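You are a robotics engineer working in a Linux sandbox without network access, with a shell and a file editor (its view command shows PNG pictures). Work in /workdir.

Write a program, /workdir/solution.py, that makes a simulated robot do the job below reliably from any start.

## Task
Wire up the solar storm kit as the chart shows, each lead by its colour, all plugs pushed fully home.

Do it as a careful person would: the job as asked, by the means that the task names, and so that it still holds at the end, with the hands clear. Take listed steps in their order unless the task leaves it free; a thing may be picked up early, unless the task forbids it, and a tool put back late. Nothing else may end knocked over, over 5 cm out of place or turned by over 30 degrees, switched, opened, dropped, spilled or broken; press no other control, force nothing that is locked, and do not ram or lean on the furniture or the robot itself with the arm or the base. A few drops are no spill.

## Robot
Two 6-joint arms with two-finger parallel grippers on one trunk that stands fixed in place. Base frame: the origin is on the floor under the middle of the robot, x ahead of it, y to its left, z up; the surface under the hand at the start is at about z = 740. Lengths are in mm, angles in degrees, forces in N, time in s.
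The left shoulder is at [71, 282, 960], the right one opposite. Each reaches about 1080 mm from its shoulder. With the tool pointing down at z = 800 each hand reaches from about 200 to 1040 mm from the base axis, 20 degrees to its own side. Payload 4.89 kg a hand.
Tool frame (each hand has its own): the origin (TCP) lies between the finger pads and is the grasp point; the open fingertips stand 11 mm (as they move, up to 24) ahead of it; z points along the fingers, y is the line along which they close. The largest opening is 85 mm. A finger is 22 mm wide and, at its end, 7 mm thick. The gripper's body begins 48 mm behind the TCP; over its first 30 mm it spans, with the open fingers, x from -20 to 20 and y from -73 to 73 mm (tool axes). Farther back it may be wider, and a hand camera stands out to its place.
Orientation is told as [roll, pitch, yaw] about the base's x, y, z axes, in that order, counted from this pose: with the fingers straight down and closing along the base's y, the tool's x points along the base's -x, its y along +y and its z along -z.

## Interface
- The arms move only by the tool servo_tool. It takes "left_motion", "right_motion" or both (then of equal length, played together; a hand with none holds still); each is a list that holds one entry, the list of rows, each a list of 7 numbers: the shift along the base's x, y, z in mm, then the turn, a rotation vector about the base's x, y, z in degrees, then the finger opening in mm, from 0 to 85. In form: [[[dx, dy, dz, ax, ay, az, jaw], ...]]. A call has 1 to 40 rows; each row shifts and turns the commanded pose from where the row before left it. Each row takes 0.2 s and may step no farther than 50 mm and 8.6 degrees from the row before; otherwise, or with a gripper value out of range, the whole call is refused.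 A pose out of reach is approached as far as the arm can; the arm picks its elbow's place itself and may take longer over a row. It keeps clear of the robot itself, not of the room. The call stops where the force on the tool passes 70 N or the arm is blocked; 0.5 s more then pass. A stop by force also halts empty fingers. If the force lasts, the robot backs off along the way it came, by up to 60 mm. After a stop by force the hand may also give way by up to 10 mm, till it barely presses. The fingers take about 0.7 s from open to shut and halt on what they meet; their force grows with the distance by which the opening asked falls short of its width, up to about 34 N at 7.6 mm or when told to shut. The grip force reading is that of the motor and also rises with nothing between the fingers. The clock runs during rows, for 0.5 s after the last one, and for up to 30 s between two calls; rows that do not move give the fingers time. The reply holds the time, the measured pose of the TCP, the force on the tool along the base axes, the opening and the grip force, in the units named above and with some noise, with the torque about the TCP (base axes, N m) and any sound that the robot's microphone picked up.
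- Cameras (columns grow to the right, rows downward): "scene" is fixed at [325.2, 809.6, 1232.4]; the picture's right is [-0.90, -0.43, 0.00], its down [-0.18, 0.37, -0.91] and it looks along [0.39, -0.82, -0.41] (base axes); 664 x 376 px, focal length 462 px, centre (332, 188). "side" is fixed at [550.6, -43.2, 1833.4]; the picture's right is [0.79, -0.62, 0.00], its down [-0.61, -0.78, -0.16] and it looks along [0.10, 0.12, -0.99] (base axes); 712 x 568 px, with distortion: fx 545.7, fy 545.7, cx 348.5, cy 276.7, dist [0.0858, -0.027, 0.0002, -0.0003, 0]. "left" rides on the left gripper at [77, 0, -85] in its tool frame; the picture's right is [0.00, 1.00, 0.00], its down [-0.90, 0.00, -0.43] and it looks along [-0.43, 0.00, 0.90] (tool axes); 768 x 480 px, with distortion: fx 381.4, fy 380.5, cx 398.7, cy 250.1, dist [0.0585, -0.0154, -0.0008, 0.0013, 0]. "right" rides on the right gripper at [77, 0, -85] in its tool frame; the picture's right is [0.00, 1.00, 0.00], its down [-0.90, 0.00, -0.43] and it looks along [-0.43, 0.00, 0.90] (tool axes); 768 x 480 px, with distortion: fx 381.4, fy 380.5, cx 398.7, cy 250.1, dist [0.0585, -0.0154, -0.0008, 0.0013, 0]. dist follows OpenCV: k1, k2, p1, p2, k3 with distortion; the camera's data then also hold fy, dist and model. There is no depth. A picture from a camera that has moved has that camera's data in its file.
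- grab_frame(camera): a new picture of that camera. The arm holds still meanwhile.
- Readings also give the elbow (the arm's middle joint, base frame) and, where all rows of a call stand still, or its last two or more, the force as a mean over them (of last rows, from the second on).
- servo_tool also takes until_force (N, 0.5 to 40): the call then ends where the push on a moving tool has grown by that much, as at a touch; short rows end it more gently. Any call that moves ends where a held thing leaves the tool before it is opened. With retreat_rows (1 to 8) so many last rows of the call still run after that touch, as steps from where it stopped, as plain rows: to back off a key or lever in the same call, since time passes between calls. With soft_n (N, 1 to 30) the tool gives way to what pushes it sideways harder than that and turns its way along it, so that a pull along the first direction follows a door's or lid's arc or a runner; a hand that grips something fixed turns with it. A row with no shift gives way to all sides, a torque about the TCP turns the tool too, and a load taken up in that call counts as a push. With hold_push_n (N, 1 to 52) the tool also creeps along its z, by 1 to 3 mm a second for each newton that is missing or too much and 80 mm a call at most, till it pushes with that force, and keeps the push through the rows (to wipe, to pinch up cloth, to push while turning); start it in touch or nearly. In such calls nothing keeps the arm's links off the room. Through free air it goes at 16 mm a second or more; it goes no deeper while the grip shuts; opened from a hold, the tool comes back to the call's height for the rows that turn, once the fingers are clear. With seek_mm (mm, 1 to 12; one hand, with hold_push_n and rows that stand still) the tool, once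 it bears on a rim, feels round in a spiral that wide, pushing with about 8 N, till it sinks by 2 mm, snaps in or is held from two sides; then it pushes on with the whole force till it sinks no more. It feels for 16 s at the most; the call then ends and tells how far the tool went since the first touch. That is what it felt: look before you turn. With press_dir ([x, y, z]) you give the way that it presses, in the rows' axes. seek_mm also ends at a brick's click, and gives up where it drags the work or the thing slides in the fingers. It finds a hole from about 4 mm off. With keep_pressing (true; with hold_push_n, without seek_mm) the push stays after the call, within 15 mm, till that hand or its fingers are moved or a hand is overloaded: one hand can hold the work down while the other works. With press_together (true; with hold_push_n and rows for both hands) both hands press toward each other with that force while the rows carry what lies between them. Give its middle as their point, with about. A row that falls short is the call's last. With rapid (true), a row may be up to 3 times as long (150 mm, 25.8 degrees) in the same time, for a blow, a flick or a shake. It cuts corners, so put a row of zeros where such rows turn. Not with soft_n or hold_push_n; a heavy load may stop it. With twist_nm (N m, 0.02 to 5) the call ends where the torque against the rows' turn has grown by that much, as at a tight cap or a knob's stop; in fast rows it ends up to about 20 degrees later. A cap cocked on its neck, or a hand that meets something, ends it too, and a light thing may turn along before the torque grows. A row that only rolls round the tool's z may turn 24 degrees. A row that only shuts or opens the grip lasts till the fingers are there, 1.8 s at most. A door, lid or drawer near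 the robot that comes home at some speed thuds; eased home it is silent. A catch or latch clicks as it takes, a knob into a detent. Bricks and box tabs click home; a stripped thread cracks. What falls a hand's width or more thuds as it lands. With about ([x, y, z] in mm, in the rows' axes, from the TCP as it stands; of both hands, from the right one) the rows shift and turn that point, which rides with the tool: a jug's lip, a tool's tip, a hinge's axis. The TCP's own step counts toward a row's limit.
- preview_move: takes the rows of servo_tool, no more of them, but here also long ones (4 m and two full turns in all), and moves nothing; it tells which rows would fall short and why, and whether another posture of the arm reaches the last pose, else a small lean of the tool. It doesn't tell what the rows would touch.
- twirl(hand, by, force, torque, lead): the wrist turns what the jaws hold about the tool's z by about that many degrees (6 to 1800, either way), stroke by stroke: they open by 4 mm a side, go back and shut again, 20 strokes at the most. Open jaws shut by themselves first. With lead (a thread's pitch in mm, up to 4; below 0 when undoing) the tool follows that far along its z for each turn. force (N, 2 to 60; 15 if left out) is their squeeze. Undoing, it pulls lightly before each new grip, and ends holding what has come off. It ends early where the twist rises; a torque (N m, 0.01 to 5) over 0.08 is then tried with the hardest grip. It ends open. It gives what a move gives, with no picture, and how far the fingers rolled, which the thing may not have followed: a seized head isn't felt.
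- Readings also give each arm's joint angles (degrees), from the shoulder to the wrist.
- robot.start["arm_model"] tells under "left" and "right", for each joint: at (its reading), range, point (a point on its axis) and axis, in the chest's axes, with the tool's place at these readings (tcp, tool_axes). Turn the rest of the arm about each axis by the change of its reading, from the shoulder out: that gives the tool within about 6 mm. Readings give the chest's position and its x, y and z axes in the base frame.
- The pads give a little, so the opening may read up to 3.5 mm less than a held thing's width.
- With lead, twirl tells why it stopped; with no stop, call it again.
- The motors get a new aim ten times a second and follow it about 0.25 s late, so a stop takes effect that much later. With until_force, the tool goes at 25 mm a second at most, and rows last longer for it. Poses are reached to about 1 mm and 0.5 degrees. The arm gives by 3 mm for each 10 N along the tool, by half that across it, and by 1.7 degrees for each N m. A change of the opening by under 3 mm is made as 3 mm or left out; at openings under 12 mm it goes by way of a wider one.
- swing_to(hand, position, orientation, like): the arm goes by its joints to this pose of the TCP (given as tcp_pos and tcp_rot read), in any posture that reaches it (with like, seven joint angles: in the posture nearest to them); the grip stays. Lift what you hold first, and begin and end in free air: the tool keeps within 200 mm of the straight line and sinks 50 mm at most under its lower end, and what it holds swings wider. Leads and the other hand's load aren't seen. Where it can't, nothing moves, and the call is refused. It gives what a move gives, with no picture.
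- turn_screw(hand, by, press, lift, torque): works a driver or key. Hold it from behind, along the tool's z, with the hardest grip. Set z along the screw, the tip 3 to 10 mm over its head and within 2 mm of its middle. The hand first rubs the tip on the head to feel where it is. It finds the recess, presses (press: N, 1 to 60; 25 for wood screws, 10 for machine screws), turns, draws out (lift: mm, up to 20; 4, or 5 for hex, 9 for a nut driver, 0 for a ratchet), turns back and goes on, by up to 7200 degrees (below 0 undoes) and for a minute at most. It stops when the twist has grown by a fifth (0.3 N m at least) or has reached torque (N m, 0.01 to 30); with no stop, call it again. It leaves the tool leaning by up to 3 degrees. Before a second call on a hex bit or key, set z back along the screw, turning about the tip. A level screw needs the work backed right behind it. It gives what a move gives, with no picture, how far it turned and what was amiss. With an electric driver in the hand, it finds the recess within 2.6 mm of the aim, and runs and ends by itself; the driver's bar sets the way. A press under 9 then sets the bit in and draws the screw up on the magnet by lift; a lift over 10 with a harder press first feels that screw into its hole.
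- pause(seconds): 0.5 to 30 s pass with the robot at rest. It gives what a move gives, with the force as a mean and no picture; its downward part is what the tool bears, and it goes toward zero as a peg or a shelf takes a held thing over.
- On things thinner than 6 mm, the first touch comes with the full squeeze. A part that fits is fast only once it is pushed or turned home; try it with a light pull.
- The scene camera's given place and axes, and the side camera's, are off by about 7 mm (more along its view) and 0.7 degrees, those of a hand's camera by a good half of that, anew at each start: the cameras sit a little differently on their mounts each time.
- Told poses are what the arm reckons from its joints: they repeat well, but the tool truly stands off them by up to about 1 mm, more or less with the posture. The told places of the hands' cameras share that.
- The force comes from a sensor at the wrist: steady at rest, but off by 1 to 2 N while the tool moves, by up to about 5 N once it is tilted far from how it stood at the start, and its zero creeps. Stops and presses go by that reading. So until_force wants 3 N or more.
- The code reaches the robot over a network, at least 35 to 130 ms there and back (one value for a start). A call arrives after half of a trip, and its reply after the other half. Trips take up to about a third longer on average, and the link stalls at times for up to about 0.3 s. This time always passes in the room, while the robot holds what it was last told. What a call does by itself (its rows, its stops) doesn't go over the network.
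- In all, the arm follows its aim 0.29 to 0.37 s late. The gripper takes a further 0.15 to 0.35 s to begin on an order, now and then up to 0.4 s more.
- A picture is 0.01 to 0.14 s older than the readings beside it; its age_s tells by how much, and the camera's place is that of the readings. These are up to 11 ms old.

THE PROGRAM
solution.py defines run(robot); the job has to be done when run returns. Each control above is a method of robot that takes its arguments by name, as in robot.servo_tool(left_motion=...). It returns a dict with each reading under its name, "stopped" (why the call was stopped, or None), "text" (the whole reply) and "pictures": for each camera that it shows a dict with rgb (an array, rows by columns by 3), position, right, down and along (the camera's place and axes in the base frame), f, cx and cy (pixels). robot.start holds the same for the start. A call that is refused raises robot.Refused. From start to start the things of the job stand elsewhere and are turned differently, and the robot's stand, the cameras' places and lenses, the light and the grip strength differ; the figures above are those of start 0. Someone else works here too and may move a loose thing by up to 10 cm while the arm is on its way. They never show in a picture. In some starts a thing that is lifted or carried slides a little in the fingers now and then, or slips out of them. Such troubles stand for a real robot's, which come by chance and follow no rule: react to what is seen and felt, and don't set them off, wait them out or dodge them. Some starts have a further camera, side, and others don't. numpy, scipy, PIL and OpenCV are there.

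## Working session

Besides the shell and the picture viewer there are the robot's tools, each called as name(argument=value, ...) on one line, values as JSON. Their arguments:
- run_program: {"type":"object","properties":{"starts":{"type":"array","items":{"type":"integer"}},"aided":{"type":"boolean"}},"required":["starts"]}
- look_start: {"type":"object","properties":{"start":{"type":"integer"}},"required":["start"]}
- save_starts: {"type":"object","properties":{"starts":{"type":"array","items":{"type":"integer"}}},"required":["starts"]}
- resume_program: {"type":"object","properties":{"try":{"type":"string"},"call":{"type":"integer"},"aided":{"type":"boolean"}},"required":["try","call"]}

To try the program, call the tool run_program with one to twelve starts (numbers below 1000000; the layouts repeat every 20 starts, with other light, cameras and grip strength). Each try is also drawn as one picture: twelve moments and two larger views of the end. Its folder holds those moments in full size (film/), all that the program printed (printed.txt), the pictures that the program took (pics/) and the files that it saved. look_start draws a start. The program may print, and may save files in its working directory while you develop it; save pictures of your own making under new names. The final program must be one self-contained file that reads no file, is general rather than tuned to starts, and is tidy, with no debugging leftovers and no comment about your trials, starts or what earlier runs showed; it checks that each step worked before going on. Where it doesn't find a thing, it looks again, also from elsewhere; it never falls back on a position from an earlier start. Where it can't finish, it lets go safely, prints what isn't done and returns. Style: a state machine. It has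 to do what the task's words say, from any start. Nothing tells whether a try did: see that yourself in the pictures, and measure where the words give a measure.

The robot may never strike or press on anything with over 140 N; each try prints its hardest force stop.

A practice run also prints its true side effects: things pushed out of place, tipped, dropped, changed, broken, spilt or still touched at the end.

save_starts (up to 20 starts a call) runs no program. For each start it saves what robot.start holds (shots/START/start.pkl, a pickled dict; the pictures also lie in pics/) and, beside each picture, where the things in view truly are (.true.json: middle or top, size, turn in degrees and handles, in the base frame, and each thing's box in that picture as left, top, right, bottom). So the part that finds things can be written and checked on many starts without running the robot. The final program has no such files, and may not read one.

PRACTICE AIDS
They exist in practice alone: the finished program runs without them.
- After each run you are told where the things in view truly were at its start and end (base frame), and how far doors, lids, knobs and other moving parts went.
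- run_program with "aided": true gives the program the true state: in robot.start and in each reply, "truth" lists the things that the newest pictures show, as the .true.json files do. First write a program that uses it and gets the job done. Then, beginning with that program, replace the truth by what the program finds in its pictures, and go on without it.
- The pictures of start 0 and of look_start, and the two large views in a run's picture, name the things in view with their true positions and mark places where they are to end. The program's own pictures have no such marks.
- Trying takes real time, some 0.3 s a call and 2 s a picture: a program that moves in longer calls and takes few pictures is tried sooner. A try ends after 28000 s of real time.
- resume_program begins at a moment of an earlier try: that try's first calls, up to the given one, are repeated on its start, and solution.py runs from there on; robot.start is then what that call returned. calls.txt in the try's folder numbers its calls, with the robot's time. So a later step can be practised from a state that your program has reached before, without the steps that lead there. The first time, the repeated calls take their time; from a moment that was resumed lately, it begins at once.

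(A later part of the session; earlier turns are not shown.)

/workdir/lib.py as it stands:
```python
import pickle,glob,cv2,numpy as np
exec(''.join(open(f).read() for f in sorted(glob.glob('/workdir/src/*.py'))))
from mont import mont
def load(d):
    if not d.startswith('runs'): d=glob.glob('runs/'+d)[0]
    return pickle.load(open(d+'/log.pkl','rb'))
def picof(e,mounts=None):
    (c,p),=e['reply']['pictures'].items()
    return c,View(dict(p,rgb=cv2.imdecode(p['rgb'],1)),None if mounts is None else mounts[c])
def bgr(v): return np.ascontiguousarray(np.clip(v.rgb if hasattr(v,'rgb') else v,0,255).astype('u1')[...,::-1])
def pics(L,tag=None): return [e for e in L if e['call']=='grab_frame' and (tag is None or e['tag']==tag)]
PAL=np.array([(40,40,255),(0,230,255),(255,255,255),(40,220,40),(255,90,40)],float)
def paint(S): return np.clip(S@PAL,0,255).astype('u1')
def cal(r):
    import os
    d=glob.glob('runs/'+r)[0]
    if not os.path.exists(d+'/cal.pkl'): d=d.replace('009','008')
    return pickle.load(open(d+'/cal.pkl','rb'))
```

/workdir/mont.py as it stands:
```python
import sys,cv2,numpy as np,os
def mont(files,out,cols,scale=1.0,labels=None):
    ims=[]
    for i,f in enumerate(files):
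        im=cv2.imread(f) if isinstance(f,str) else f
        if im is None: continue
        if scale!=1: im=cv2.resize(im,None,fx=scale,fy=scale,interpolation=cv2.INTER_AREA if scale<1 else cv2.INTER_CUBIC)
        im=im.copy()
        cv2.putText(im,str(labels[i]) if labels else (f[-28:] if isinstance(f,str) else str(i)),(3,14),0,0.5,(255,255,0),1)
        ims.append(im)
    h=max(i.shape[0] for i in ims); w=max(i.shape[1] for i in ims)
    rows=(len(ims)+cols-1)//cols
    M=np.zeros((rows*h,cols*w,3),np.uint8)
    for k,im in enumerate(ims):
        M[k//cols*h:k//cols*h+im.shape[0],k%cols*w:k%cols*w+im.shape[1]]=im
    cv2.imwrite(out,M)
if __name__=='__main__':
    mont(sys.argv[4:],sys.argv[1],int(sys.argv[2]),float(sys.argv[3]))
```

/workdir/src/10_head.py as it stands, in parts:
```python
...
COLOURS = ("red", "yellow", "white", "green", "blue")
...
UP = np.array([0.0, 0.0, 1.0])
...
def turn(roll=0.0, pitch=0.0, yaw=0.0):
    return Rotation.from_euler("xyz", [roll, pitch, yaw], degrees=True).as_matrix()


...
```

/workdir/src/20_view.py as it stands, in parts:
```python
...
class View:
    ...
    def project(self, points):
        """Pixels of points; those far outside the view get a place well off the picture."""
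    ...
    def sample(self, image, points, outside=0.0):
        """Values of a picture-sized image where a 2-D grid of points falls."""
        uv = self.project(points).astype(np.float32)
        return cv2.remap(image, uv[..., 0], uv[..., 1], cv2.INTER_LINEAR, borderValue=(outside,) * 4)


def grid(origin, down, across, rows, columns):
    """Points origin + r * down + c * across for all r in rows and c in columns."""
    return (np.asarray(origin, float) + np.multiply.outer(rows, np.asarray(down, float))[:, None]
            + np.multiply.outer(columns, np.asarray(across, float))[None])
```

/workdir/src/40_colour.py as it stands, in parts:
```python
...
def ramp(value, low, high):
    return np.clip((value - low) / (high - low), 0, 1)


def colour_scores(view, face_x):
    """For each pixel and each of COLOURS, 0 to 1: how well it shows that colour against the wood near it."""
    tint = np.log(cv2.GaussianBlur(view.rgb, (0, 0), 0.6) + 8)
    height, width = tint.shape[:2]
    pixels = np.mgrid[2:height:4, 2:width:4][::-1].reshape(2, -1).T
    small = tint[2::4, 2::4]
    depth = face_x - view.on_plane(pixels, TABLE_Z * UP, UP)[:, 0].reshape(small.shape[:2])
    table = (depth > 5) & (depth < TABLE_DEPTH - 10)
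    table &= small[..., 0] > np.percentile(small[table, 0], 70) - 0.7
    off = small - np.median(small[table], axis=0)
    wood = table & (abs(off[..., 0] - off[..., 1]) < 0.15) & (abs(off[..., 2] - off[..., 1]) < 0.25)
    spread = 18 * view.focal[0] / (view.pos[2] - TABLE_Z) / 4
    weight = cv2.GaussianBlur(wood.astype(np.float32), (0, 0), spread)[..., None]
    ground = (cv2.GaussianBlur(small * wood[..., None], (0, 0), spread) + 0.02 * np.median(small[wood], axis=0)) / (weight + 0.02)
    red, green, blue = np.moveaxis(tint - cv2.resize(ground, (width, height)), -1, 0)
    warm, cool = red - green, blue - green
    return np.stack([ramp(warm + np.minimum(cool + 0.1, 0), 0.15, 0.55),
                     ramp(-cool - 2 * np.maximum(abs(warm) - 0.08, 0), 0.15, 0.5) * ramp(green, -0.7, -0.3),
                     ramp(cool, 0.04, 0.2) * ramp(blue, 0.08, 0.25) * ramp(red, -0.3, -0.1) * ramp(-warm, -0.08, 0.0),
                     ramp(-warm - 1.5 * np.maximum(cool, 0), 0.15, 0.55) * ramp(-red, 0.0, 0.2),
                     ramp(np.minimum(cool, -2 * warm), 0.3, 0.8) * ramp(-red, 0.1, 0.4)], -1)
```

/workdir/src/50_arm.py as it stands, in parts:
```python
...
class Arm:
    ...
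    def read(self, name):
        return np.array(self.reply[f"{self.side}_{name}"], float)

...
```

View /workdir/v/a.png

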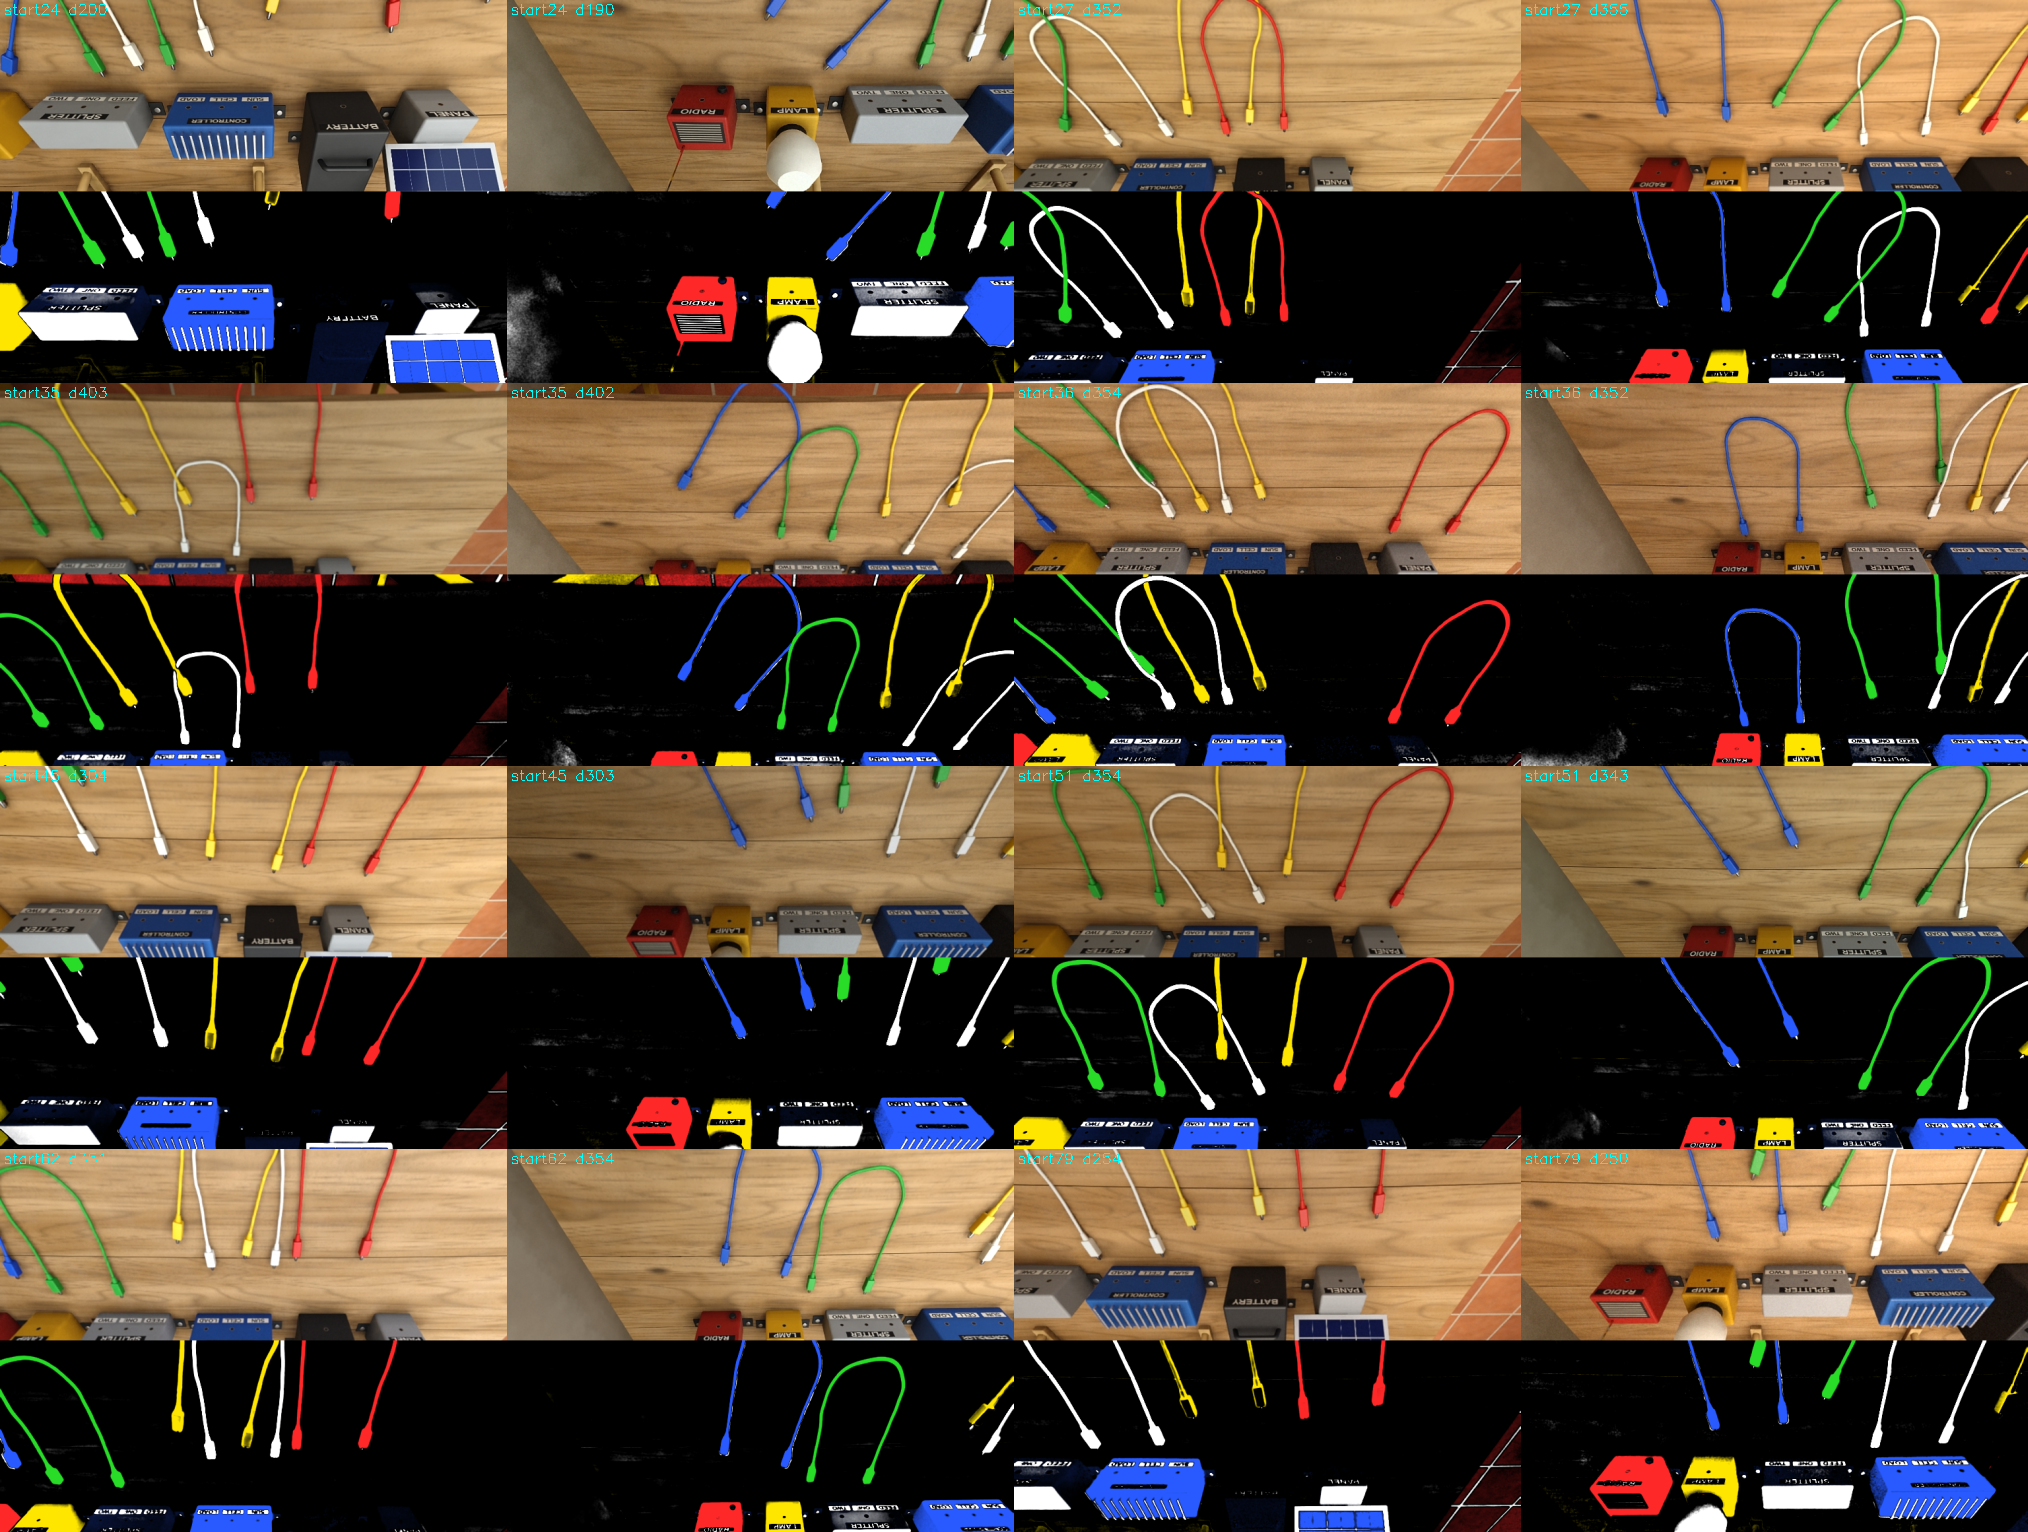

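```bash
cd /workdir && python - <<'E'
s=open('src/40_colour.py').read()
s=s.replace('''def colour_scores(view, face_x):
    """For each pixel and each of COLOURS, 0 to 1: how well it shows that colour against the wood near it."""
''','''def against_wood(view, face_x):
    """The logarithm of each pixel's red, green and blue over those of the wood near it."""
''').replace('''    red, green, blue = np.moveaxis(tint - cv2.resize(ground, (width, height)), -1, 0)
''','''    return tint - cv2.resize(ground, (width, height))


def colour_scores(view, face_x):
    """For each pixel and each of COLOURS, 0 to 1: how well it shows that colour."""
    red, green, blue = np.moveaxis(against_wood(view, face_x), -1, 0)
''')
open('src/40_colour.py','w').write(s)
E
cat > stat1.py <<'E'
from lib import *
D={c:[] for c in COLOURS+('wood',)}
rng=np.random.default_rng(0)
for r in sorted(glob.glob('runs/00[689]*')):
    try: so,m=cal(r[5:])[:2]
    except Exception: continue
    L=load(r)
    for e in pics(L):
        if e['tag'].split(' ')[0] not in('','top','nadir','hover','lat') : continue
        v=picof(e,m)[1]
        try: T=against_wood(v,so[3,0])
        except Exception: continue
        P=[t for t in e['reply'].get('truth',[]) if t['name'].endswith('plug') and t['centre'][2]<749]
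        for t in P:
            f=turn(0,0,t['yaw']+90)[:,0]; c=np.array(t['centre'])+[0,0,0.3]
            for kind,p in (('top',c+6.5*UP),('cable',c-32*f-1*UP)):
                uv=v.project(p)
                if 5<uv[0]<762 and 5<uv[1]<285: D[t['name'][:-5]].append((*T[int(round(uv[1])),int(round(uv[0]))],kind=='top',e['tag'].startswith('hover')))
        pts=np.c_[so[3,0]-rng.uniform(20,310,60),so[3,1]+rng.uniform(-550,450,60),np.full(60,740)]
        S=cv2.dilate((np.abs(T-T.mean(-1,keepdims=True)).max(-1)>0.2).astype('u1'),np.ones((9,9)))
        for uv in v.project(pts):
            if 5<uv[0]<762 and 5<uv[1]<285 and not S[int(uv[1]),int(uv[0])]: D['wood'].append((*T[int(uv[1]),int(uv[0])],0,0))
pickle.dump(D,open('v/stat1.pkl','wb'))
E
python stat1.py 2>/dev/null; cat > plot1.py <<'E'
from lib import *
D=pickle.load(open('v/stat1.pkl','rb'))
ims=[]
for name,fx,fy,sc in (('x:warm y:cool',lambda t:t[:,0]-t[:,1],lambda t:t[:,2]-t[:,1],220),('x:green y:cool',lambda t:t[:,1],lambda t:t[:,2]-t[:,1],330),('x:warm y:green',lambda t:t[:,0]-t[:,1],lambda t:t[:,1],330)):
    im=np.full((700,660,3),30,np.uint8)
    for g in np.arange(-1.6,1.7,0.2):
        cv2.line(im,(int(330+g*sc),0),(int(330+g*sc),700),(60,60,60) if abs(g)>.01 else (120,120,120)); cv2.line(im,(0,int(350-g*sc)),(660,int(350-g*sc)),(60,60,60) if abs(g)>.01 else (120,120,120))
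    for c in ('wood',)+COLOURS:
        t=np.array(D[c],float); col=(150,60,150) if c=='wood' else tuple(PAL[COLOURS.index(c)])
        for x,y,k in zip(fx(t),fy(t),t[:,3]): cv2.circle(im,(int(330+x*sc),int(350-y*sc)),2 if k else 1,col,1 if k else -1)
    ims.append(im); 
mont(ims,'v/a.png',3,1,['x warm,y cool','x green,y cool','x warm,y green'])
E
python plot1.py
```

```text
(no output)
```

View /workdir/v/a.png

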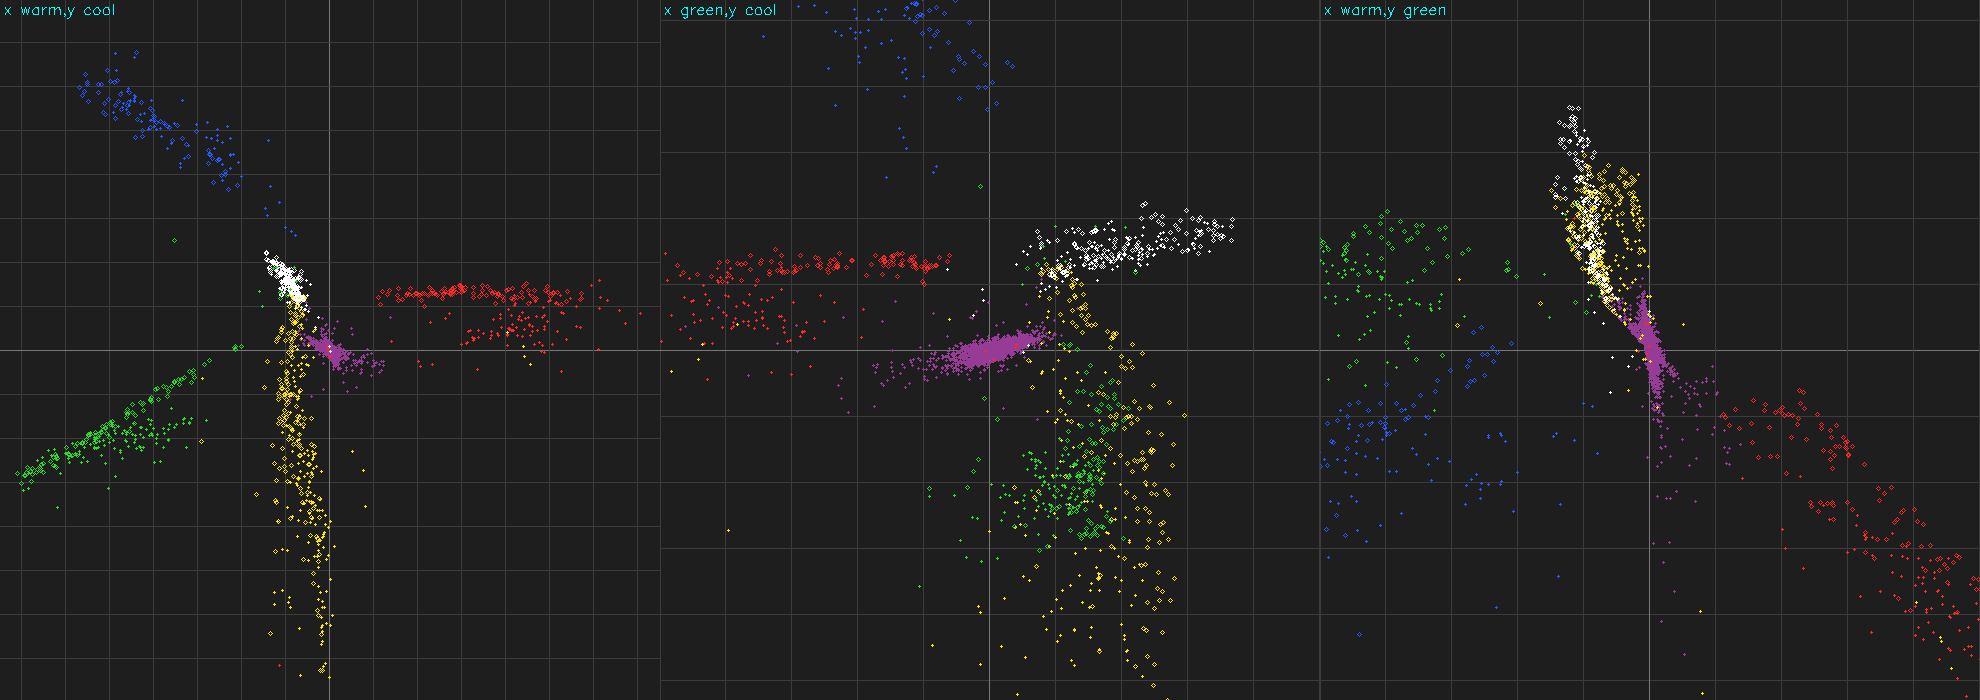

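```bash
cd /workdir && python - <<'E'
s=open('src/40_colour.py').read()
i=s.index('    warm, cool = red')
s=s[:i]+'''    warm, cool = red - green, blue - green
    sallow = -cool - 1.6 * warm
    pale_yellow = ramp(sallow, 0.1, 0.28) * ramp(red, -0.04, 0.02) * ramp(green, 0.03, 0.1)
    deep_yellow = ramp(-cool - 2 * np.maximum(abs(warm) - 0.08, 0), 0.2, 0.5) * ramp(green, -0.7, -0.3)
    return np.stack([ramp(warm + np.minimum(cool + 0.1, 0), 0.12, 0.35) * ramp(red, -0.7, -0.4),
                     np.maximum(pale_yellow, deep_yellow),
                     ramp(cool, 0.06, 0.18) * ramp(green, 0.0, 0.1) * ramp(red, -0.15, -0.04) * ramp(-sallow, -0.26, -0.12),
                     ramp(-warm - 1.5 * np.maximum(cool, 0), 0.15, 0.45) * ramp(-red, 0.03, 0.15),
                     ramp(np.minimum(cool, -2 * warm), 0.3, 0.7) * ramp(-red, 0.1, 0.3)], -1)
'''
open('src/40_colour.py','w').write(s)
E
cat > showc.py <<'E'
from lib import *
import sys
ims=[];lab=[]
for spec in sys.argv[1:]:
    r,tag,i=spec.split(':'); L=load(r); so,m=cal(r)[:2]
    e=pics(L,tag)[int(i)]
    v=picof(e,m)[1]; S=colour_scores(v,so[3,0])
    ims.append(np.vstack([bgr(v)[:350],paint(S)[:350]])); lab.append(spec)
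mont(ims,'v/a.png',3,0.86,lab)
E
python showc.py 008_start0:top:0 008_start0:top:1 "008_start0:top green:0" "008_start15:top green:0" 008_start16:top:0 "008_start4:top green:0"
```

```text
(no output)
```

View /workdir/v/a.png

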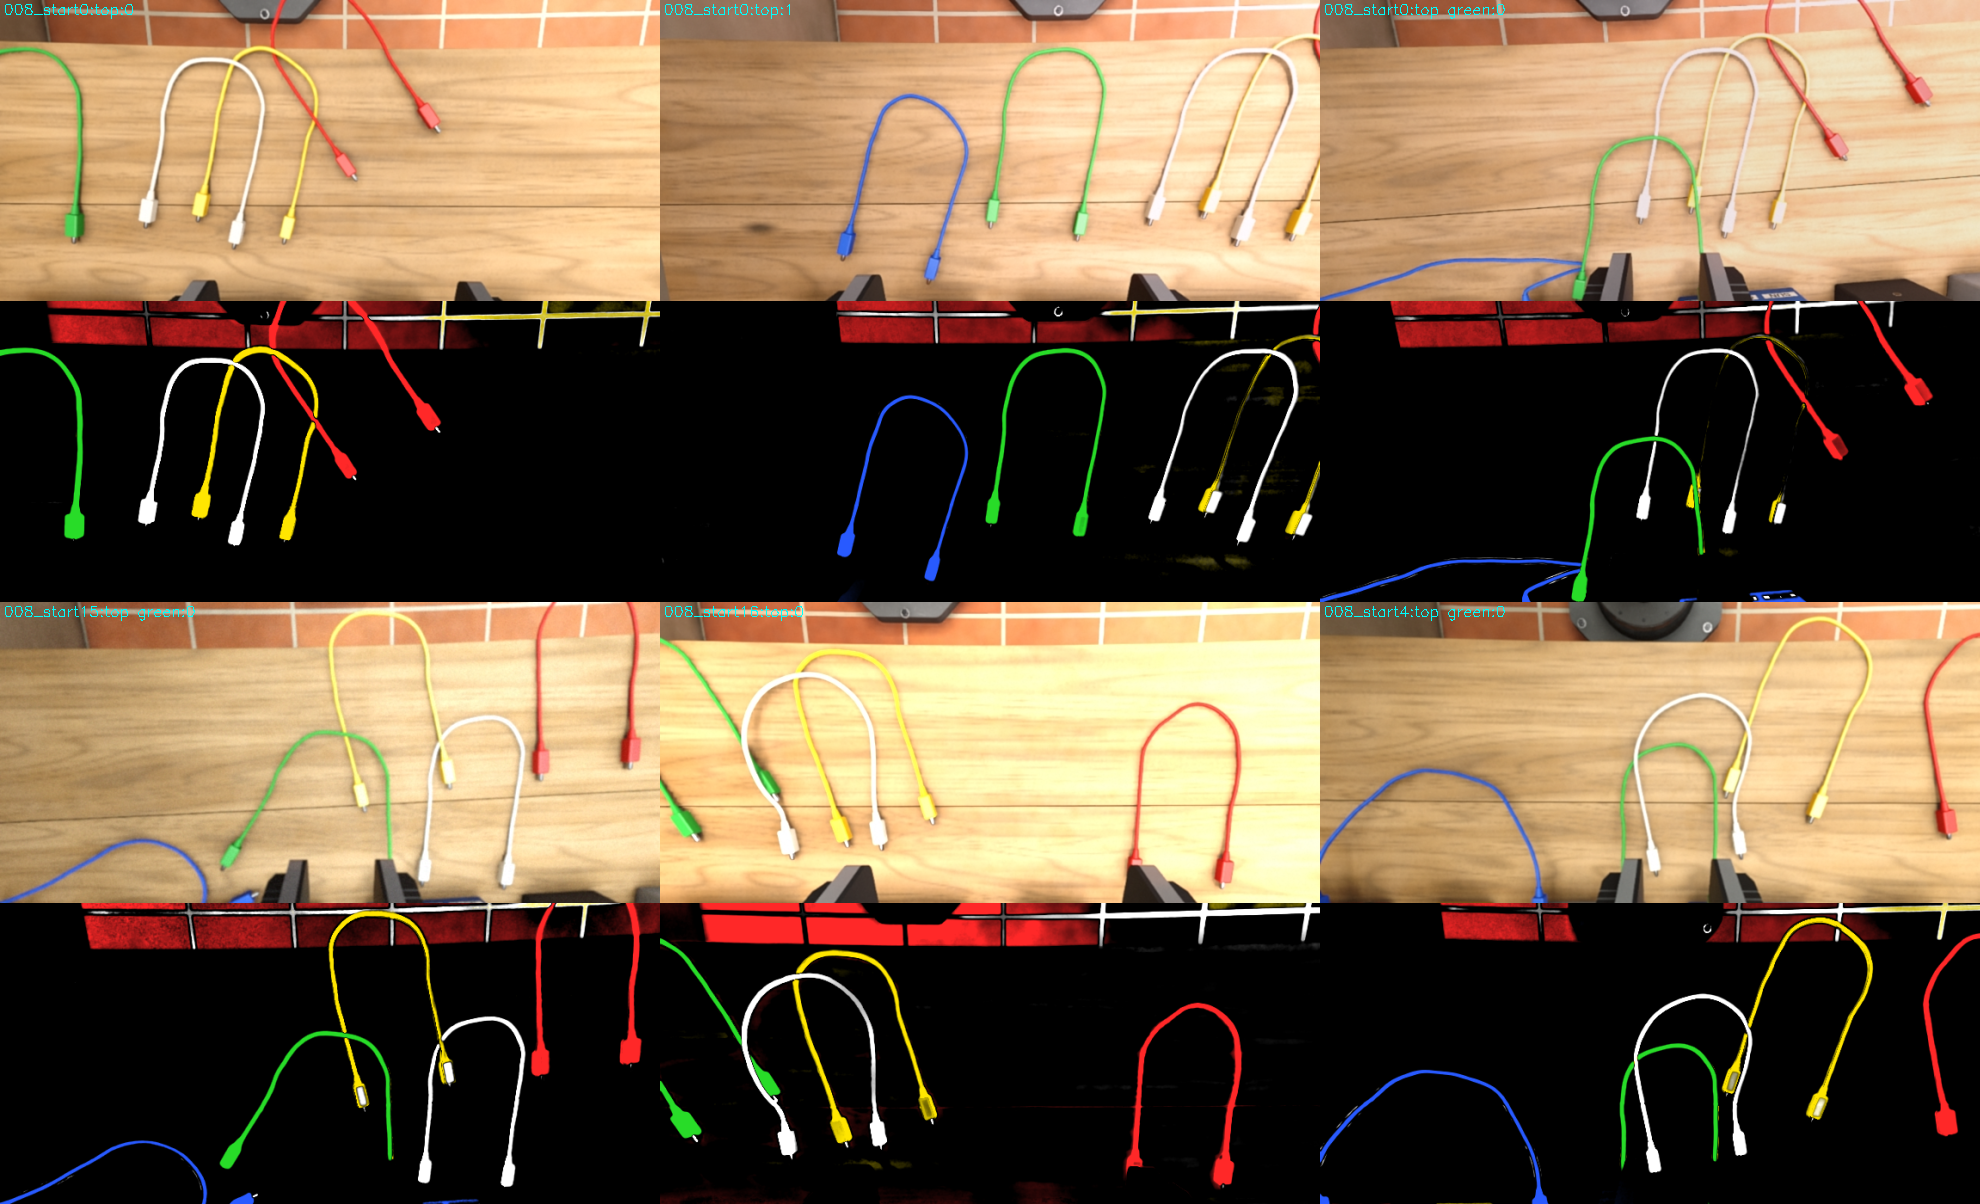

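```bash
cd /workdir && python - <<'E'
from lib import *
ims=[]
for r,tag in (('006_start27',''),('006_start36',''),('006_start51','')):
    L=load(r); so,m=cal(r)[:2]
    xs=so[3,0]-np.arange(-60,400,2.); ys=so[3,1]+np.arange(700,-800,-2.)
    G=grid(740*UP,[1,0,0],[0,1,0],xs,ys); out=0
    V=[picof(e,m)[1] for e in pics(L,tag)]
    o=np.where((G[...,1]>0)[...,None],V[0].sample(V[0].rgb,G),V[1].sample(V[1].rgb,G)); o=bgr(o)
    for y in range(-700,701,100): cv2.putText(o,str(y),((700-y)//2,20),0,0.35,(0,0,0)); cv2.line(o,((700-y)//2,0),((700-y)//2,230),(0,0,0))
    for d in (0,100,200,300,330): cv2.line(o,(0,(d+60)//2),(750,(d+60)//2),(0,0,0))
    ims.append(o)
mont(ims,'v/a.png',1,1.6)
E
```

```text
(no output)
```

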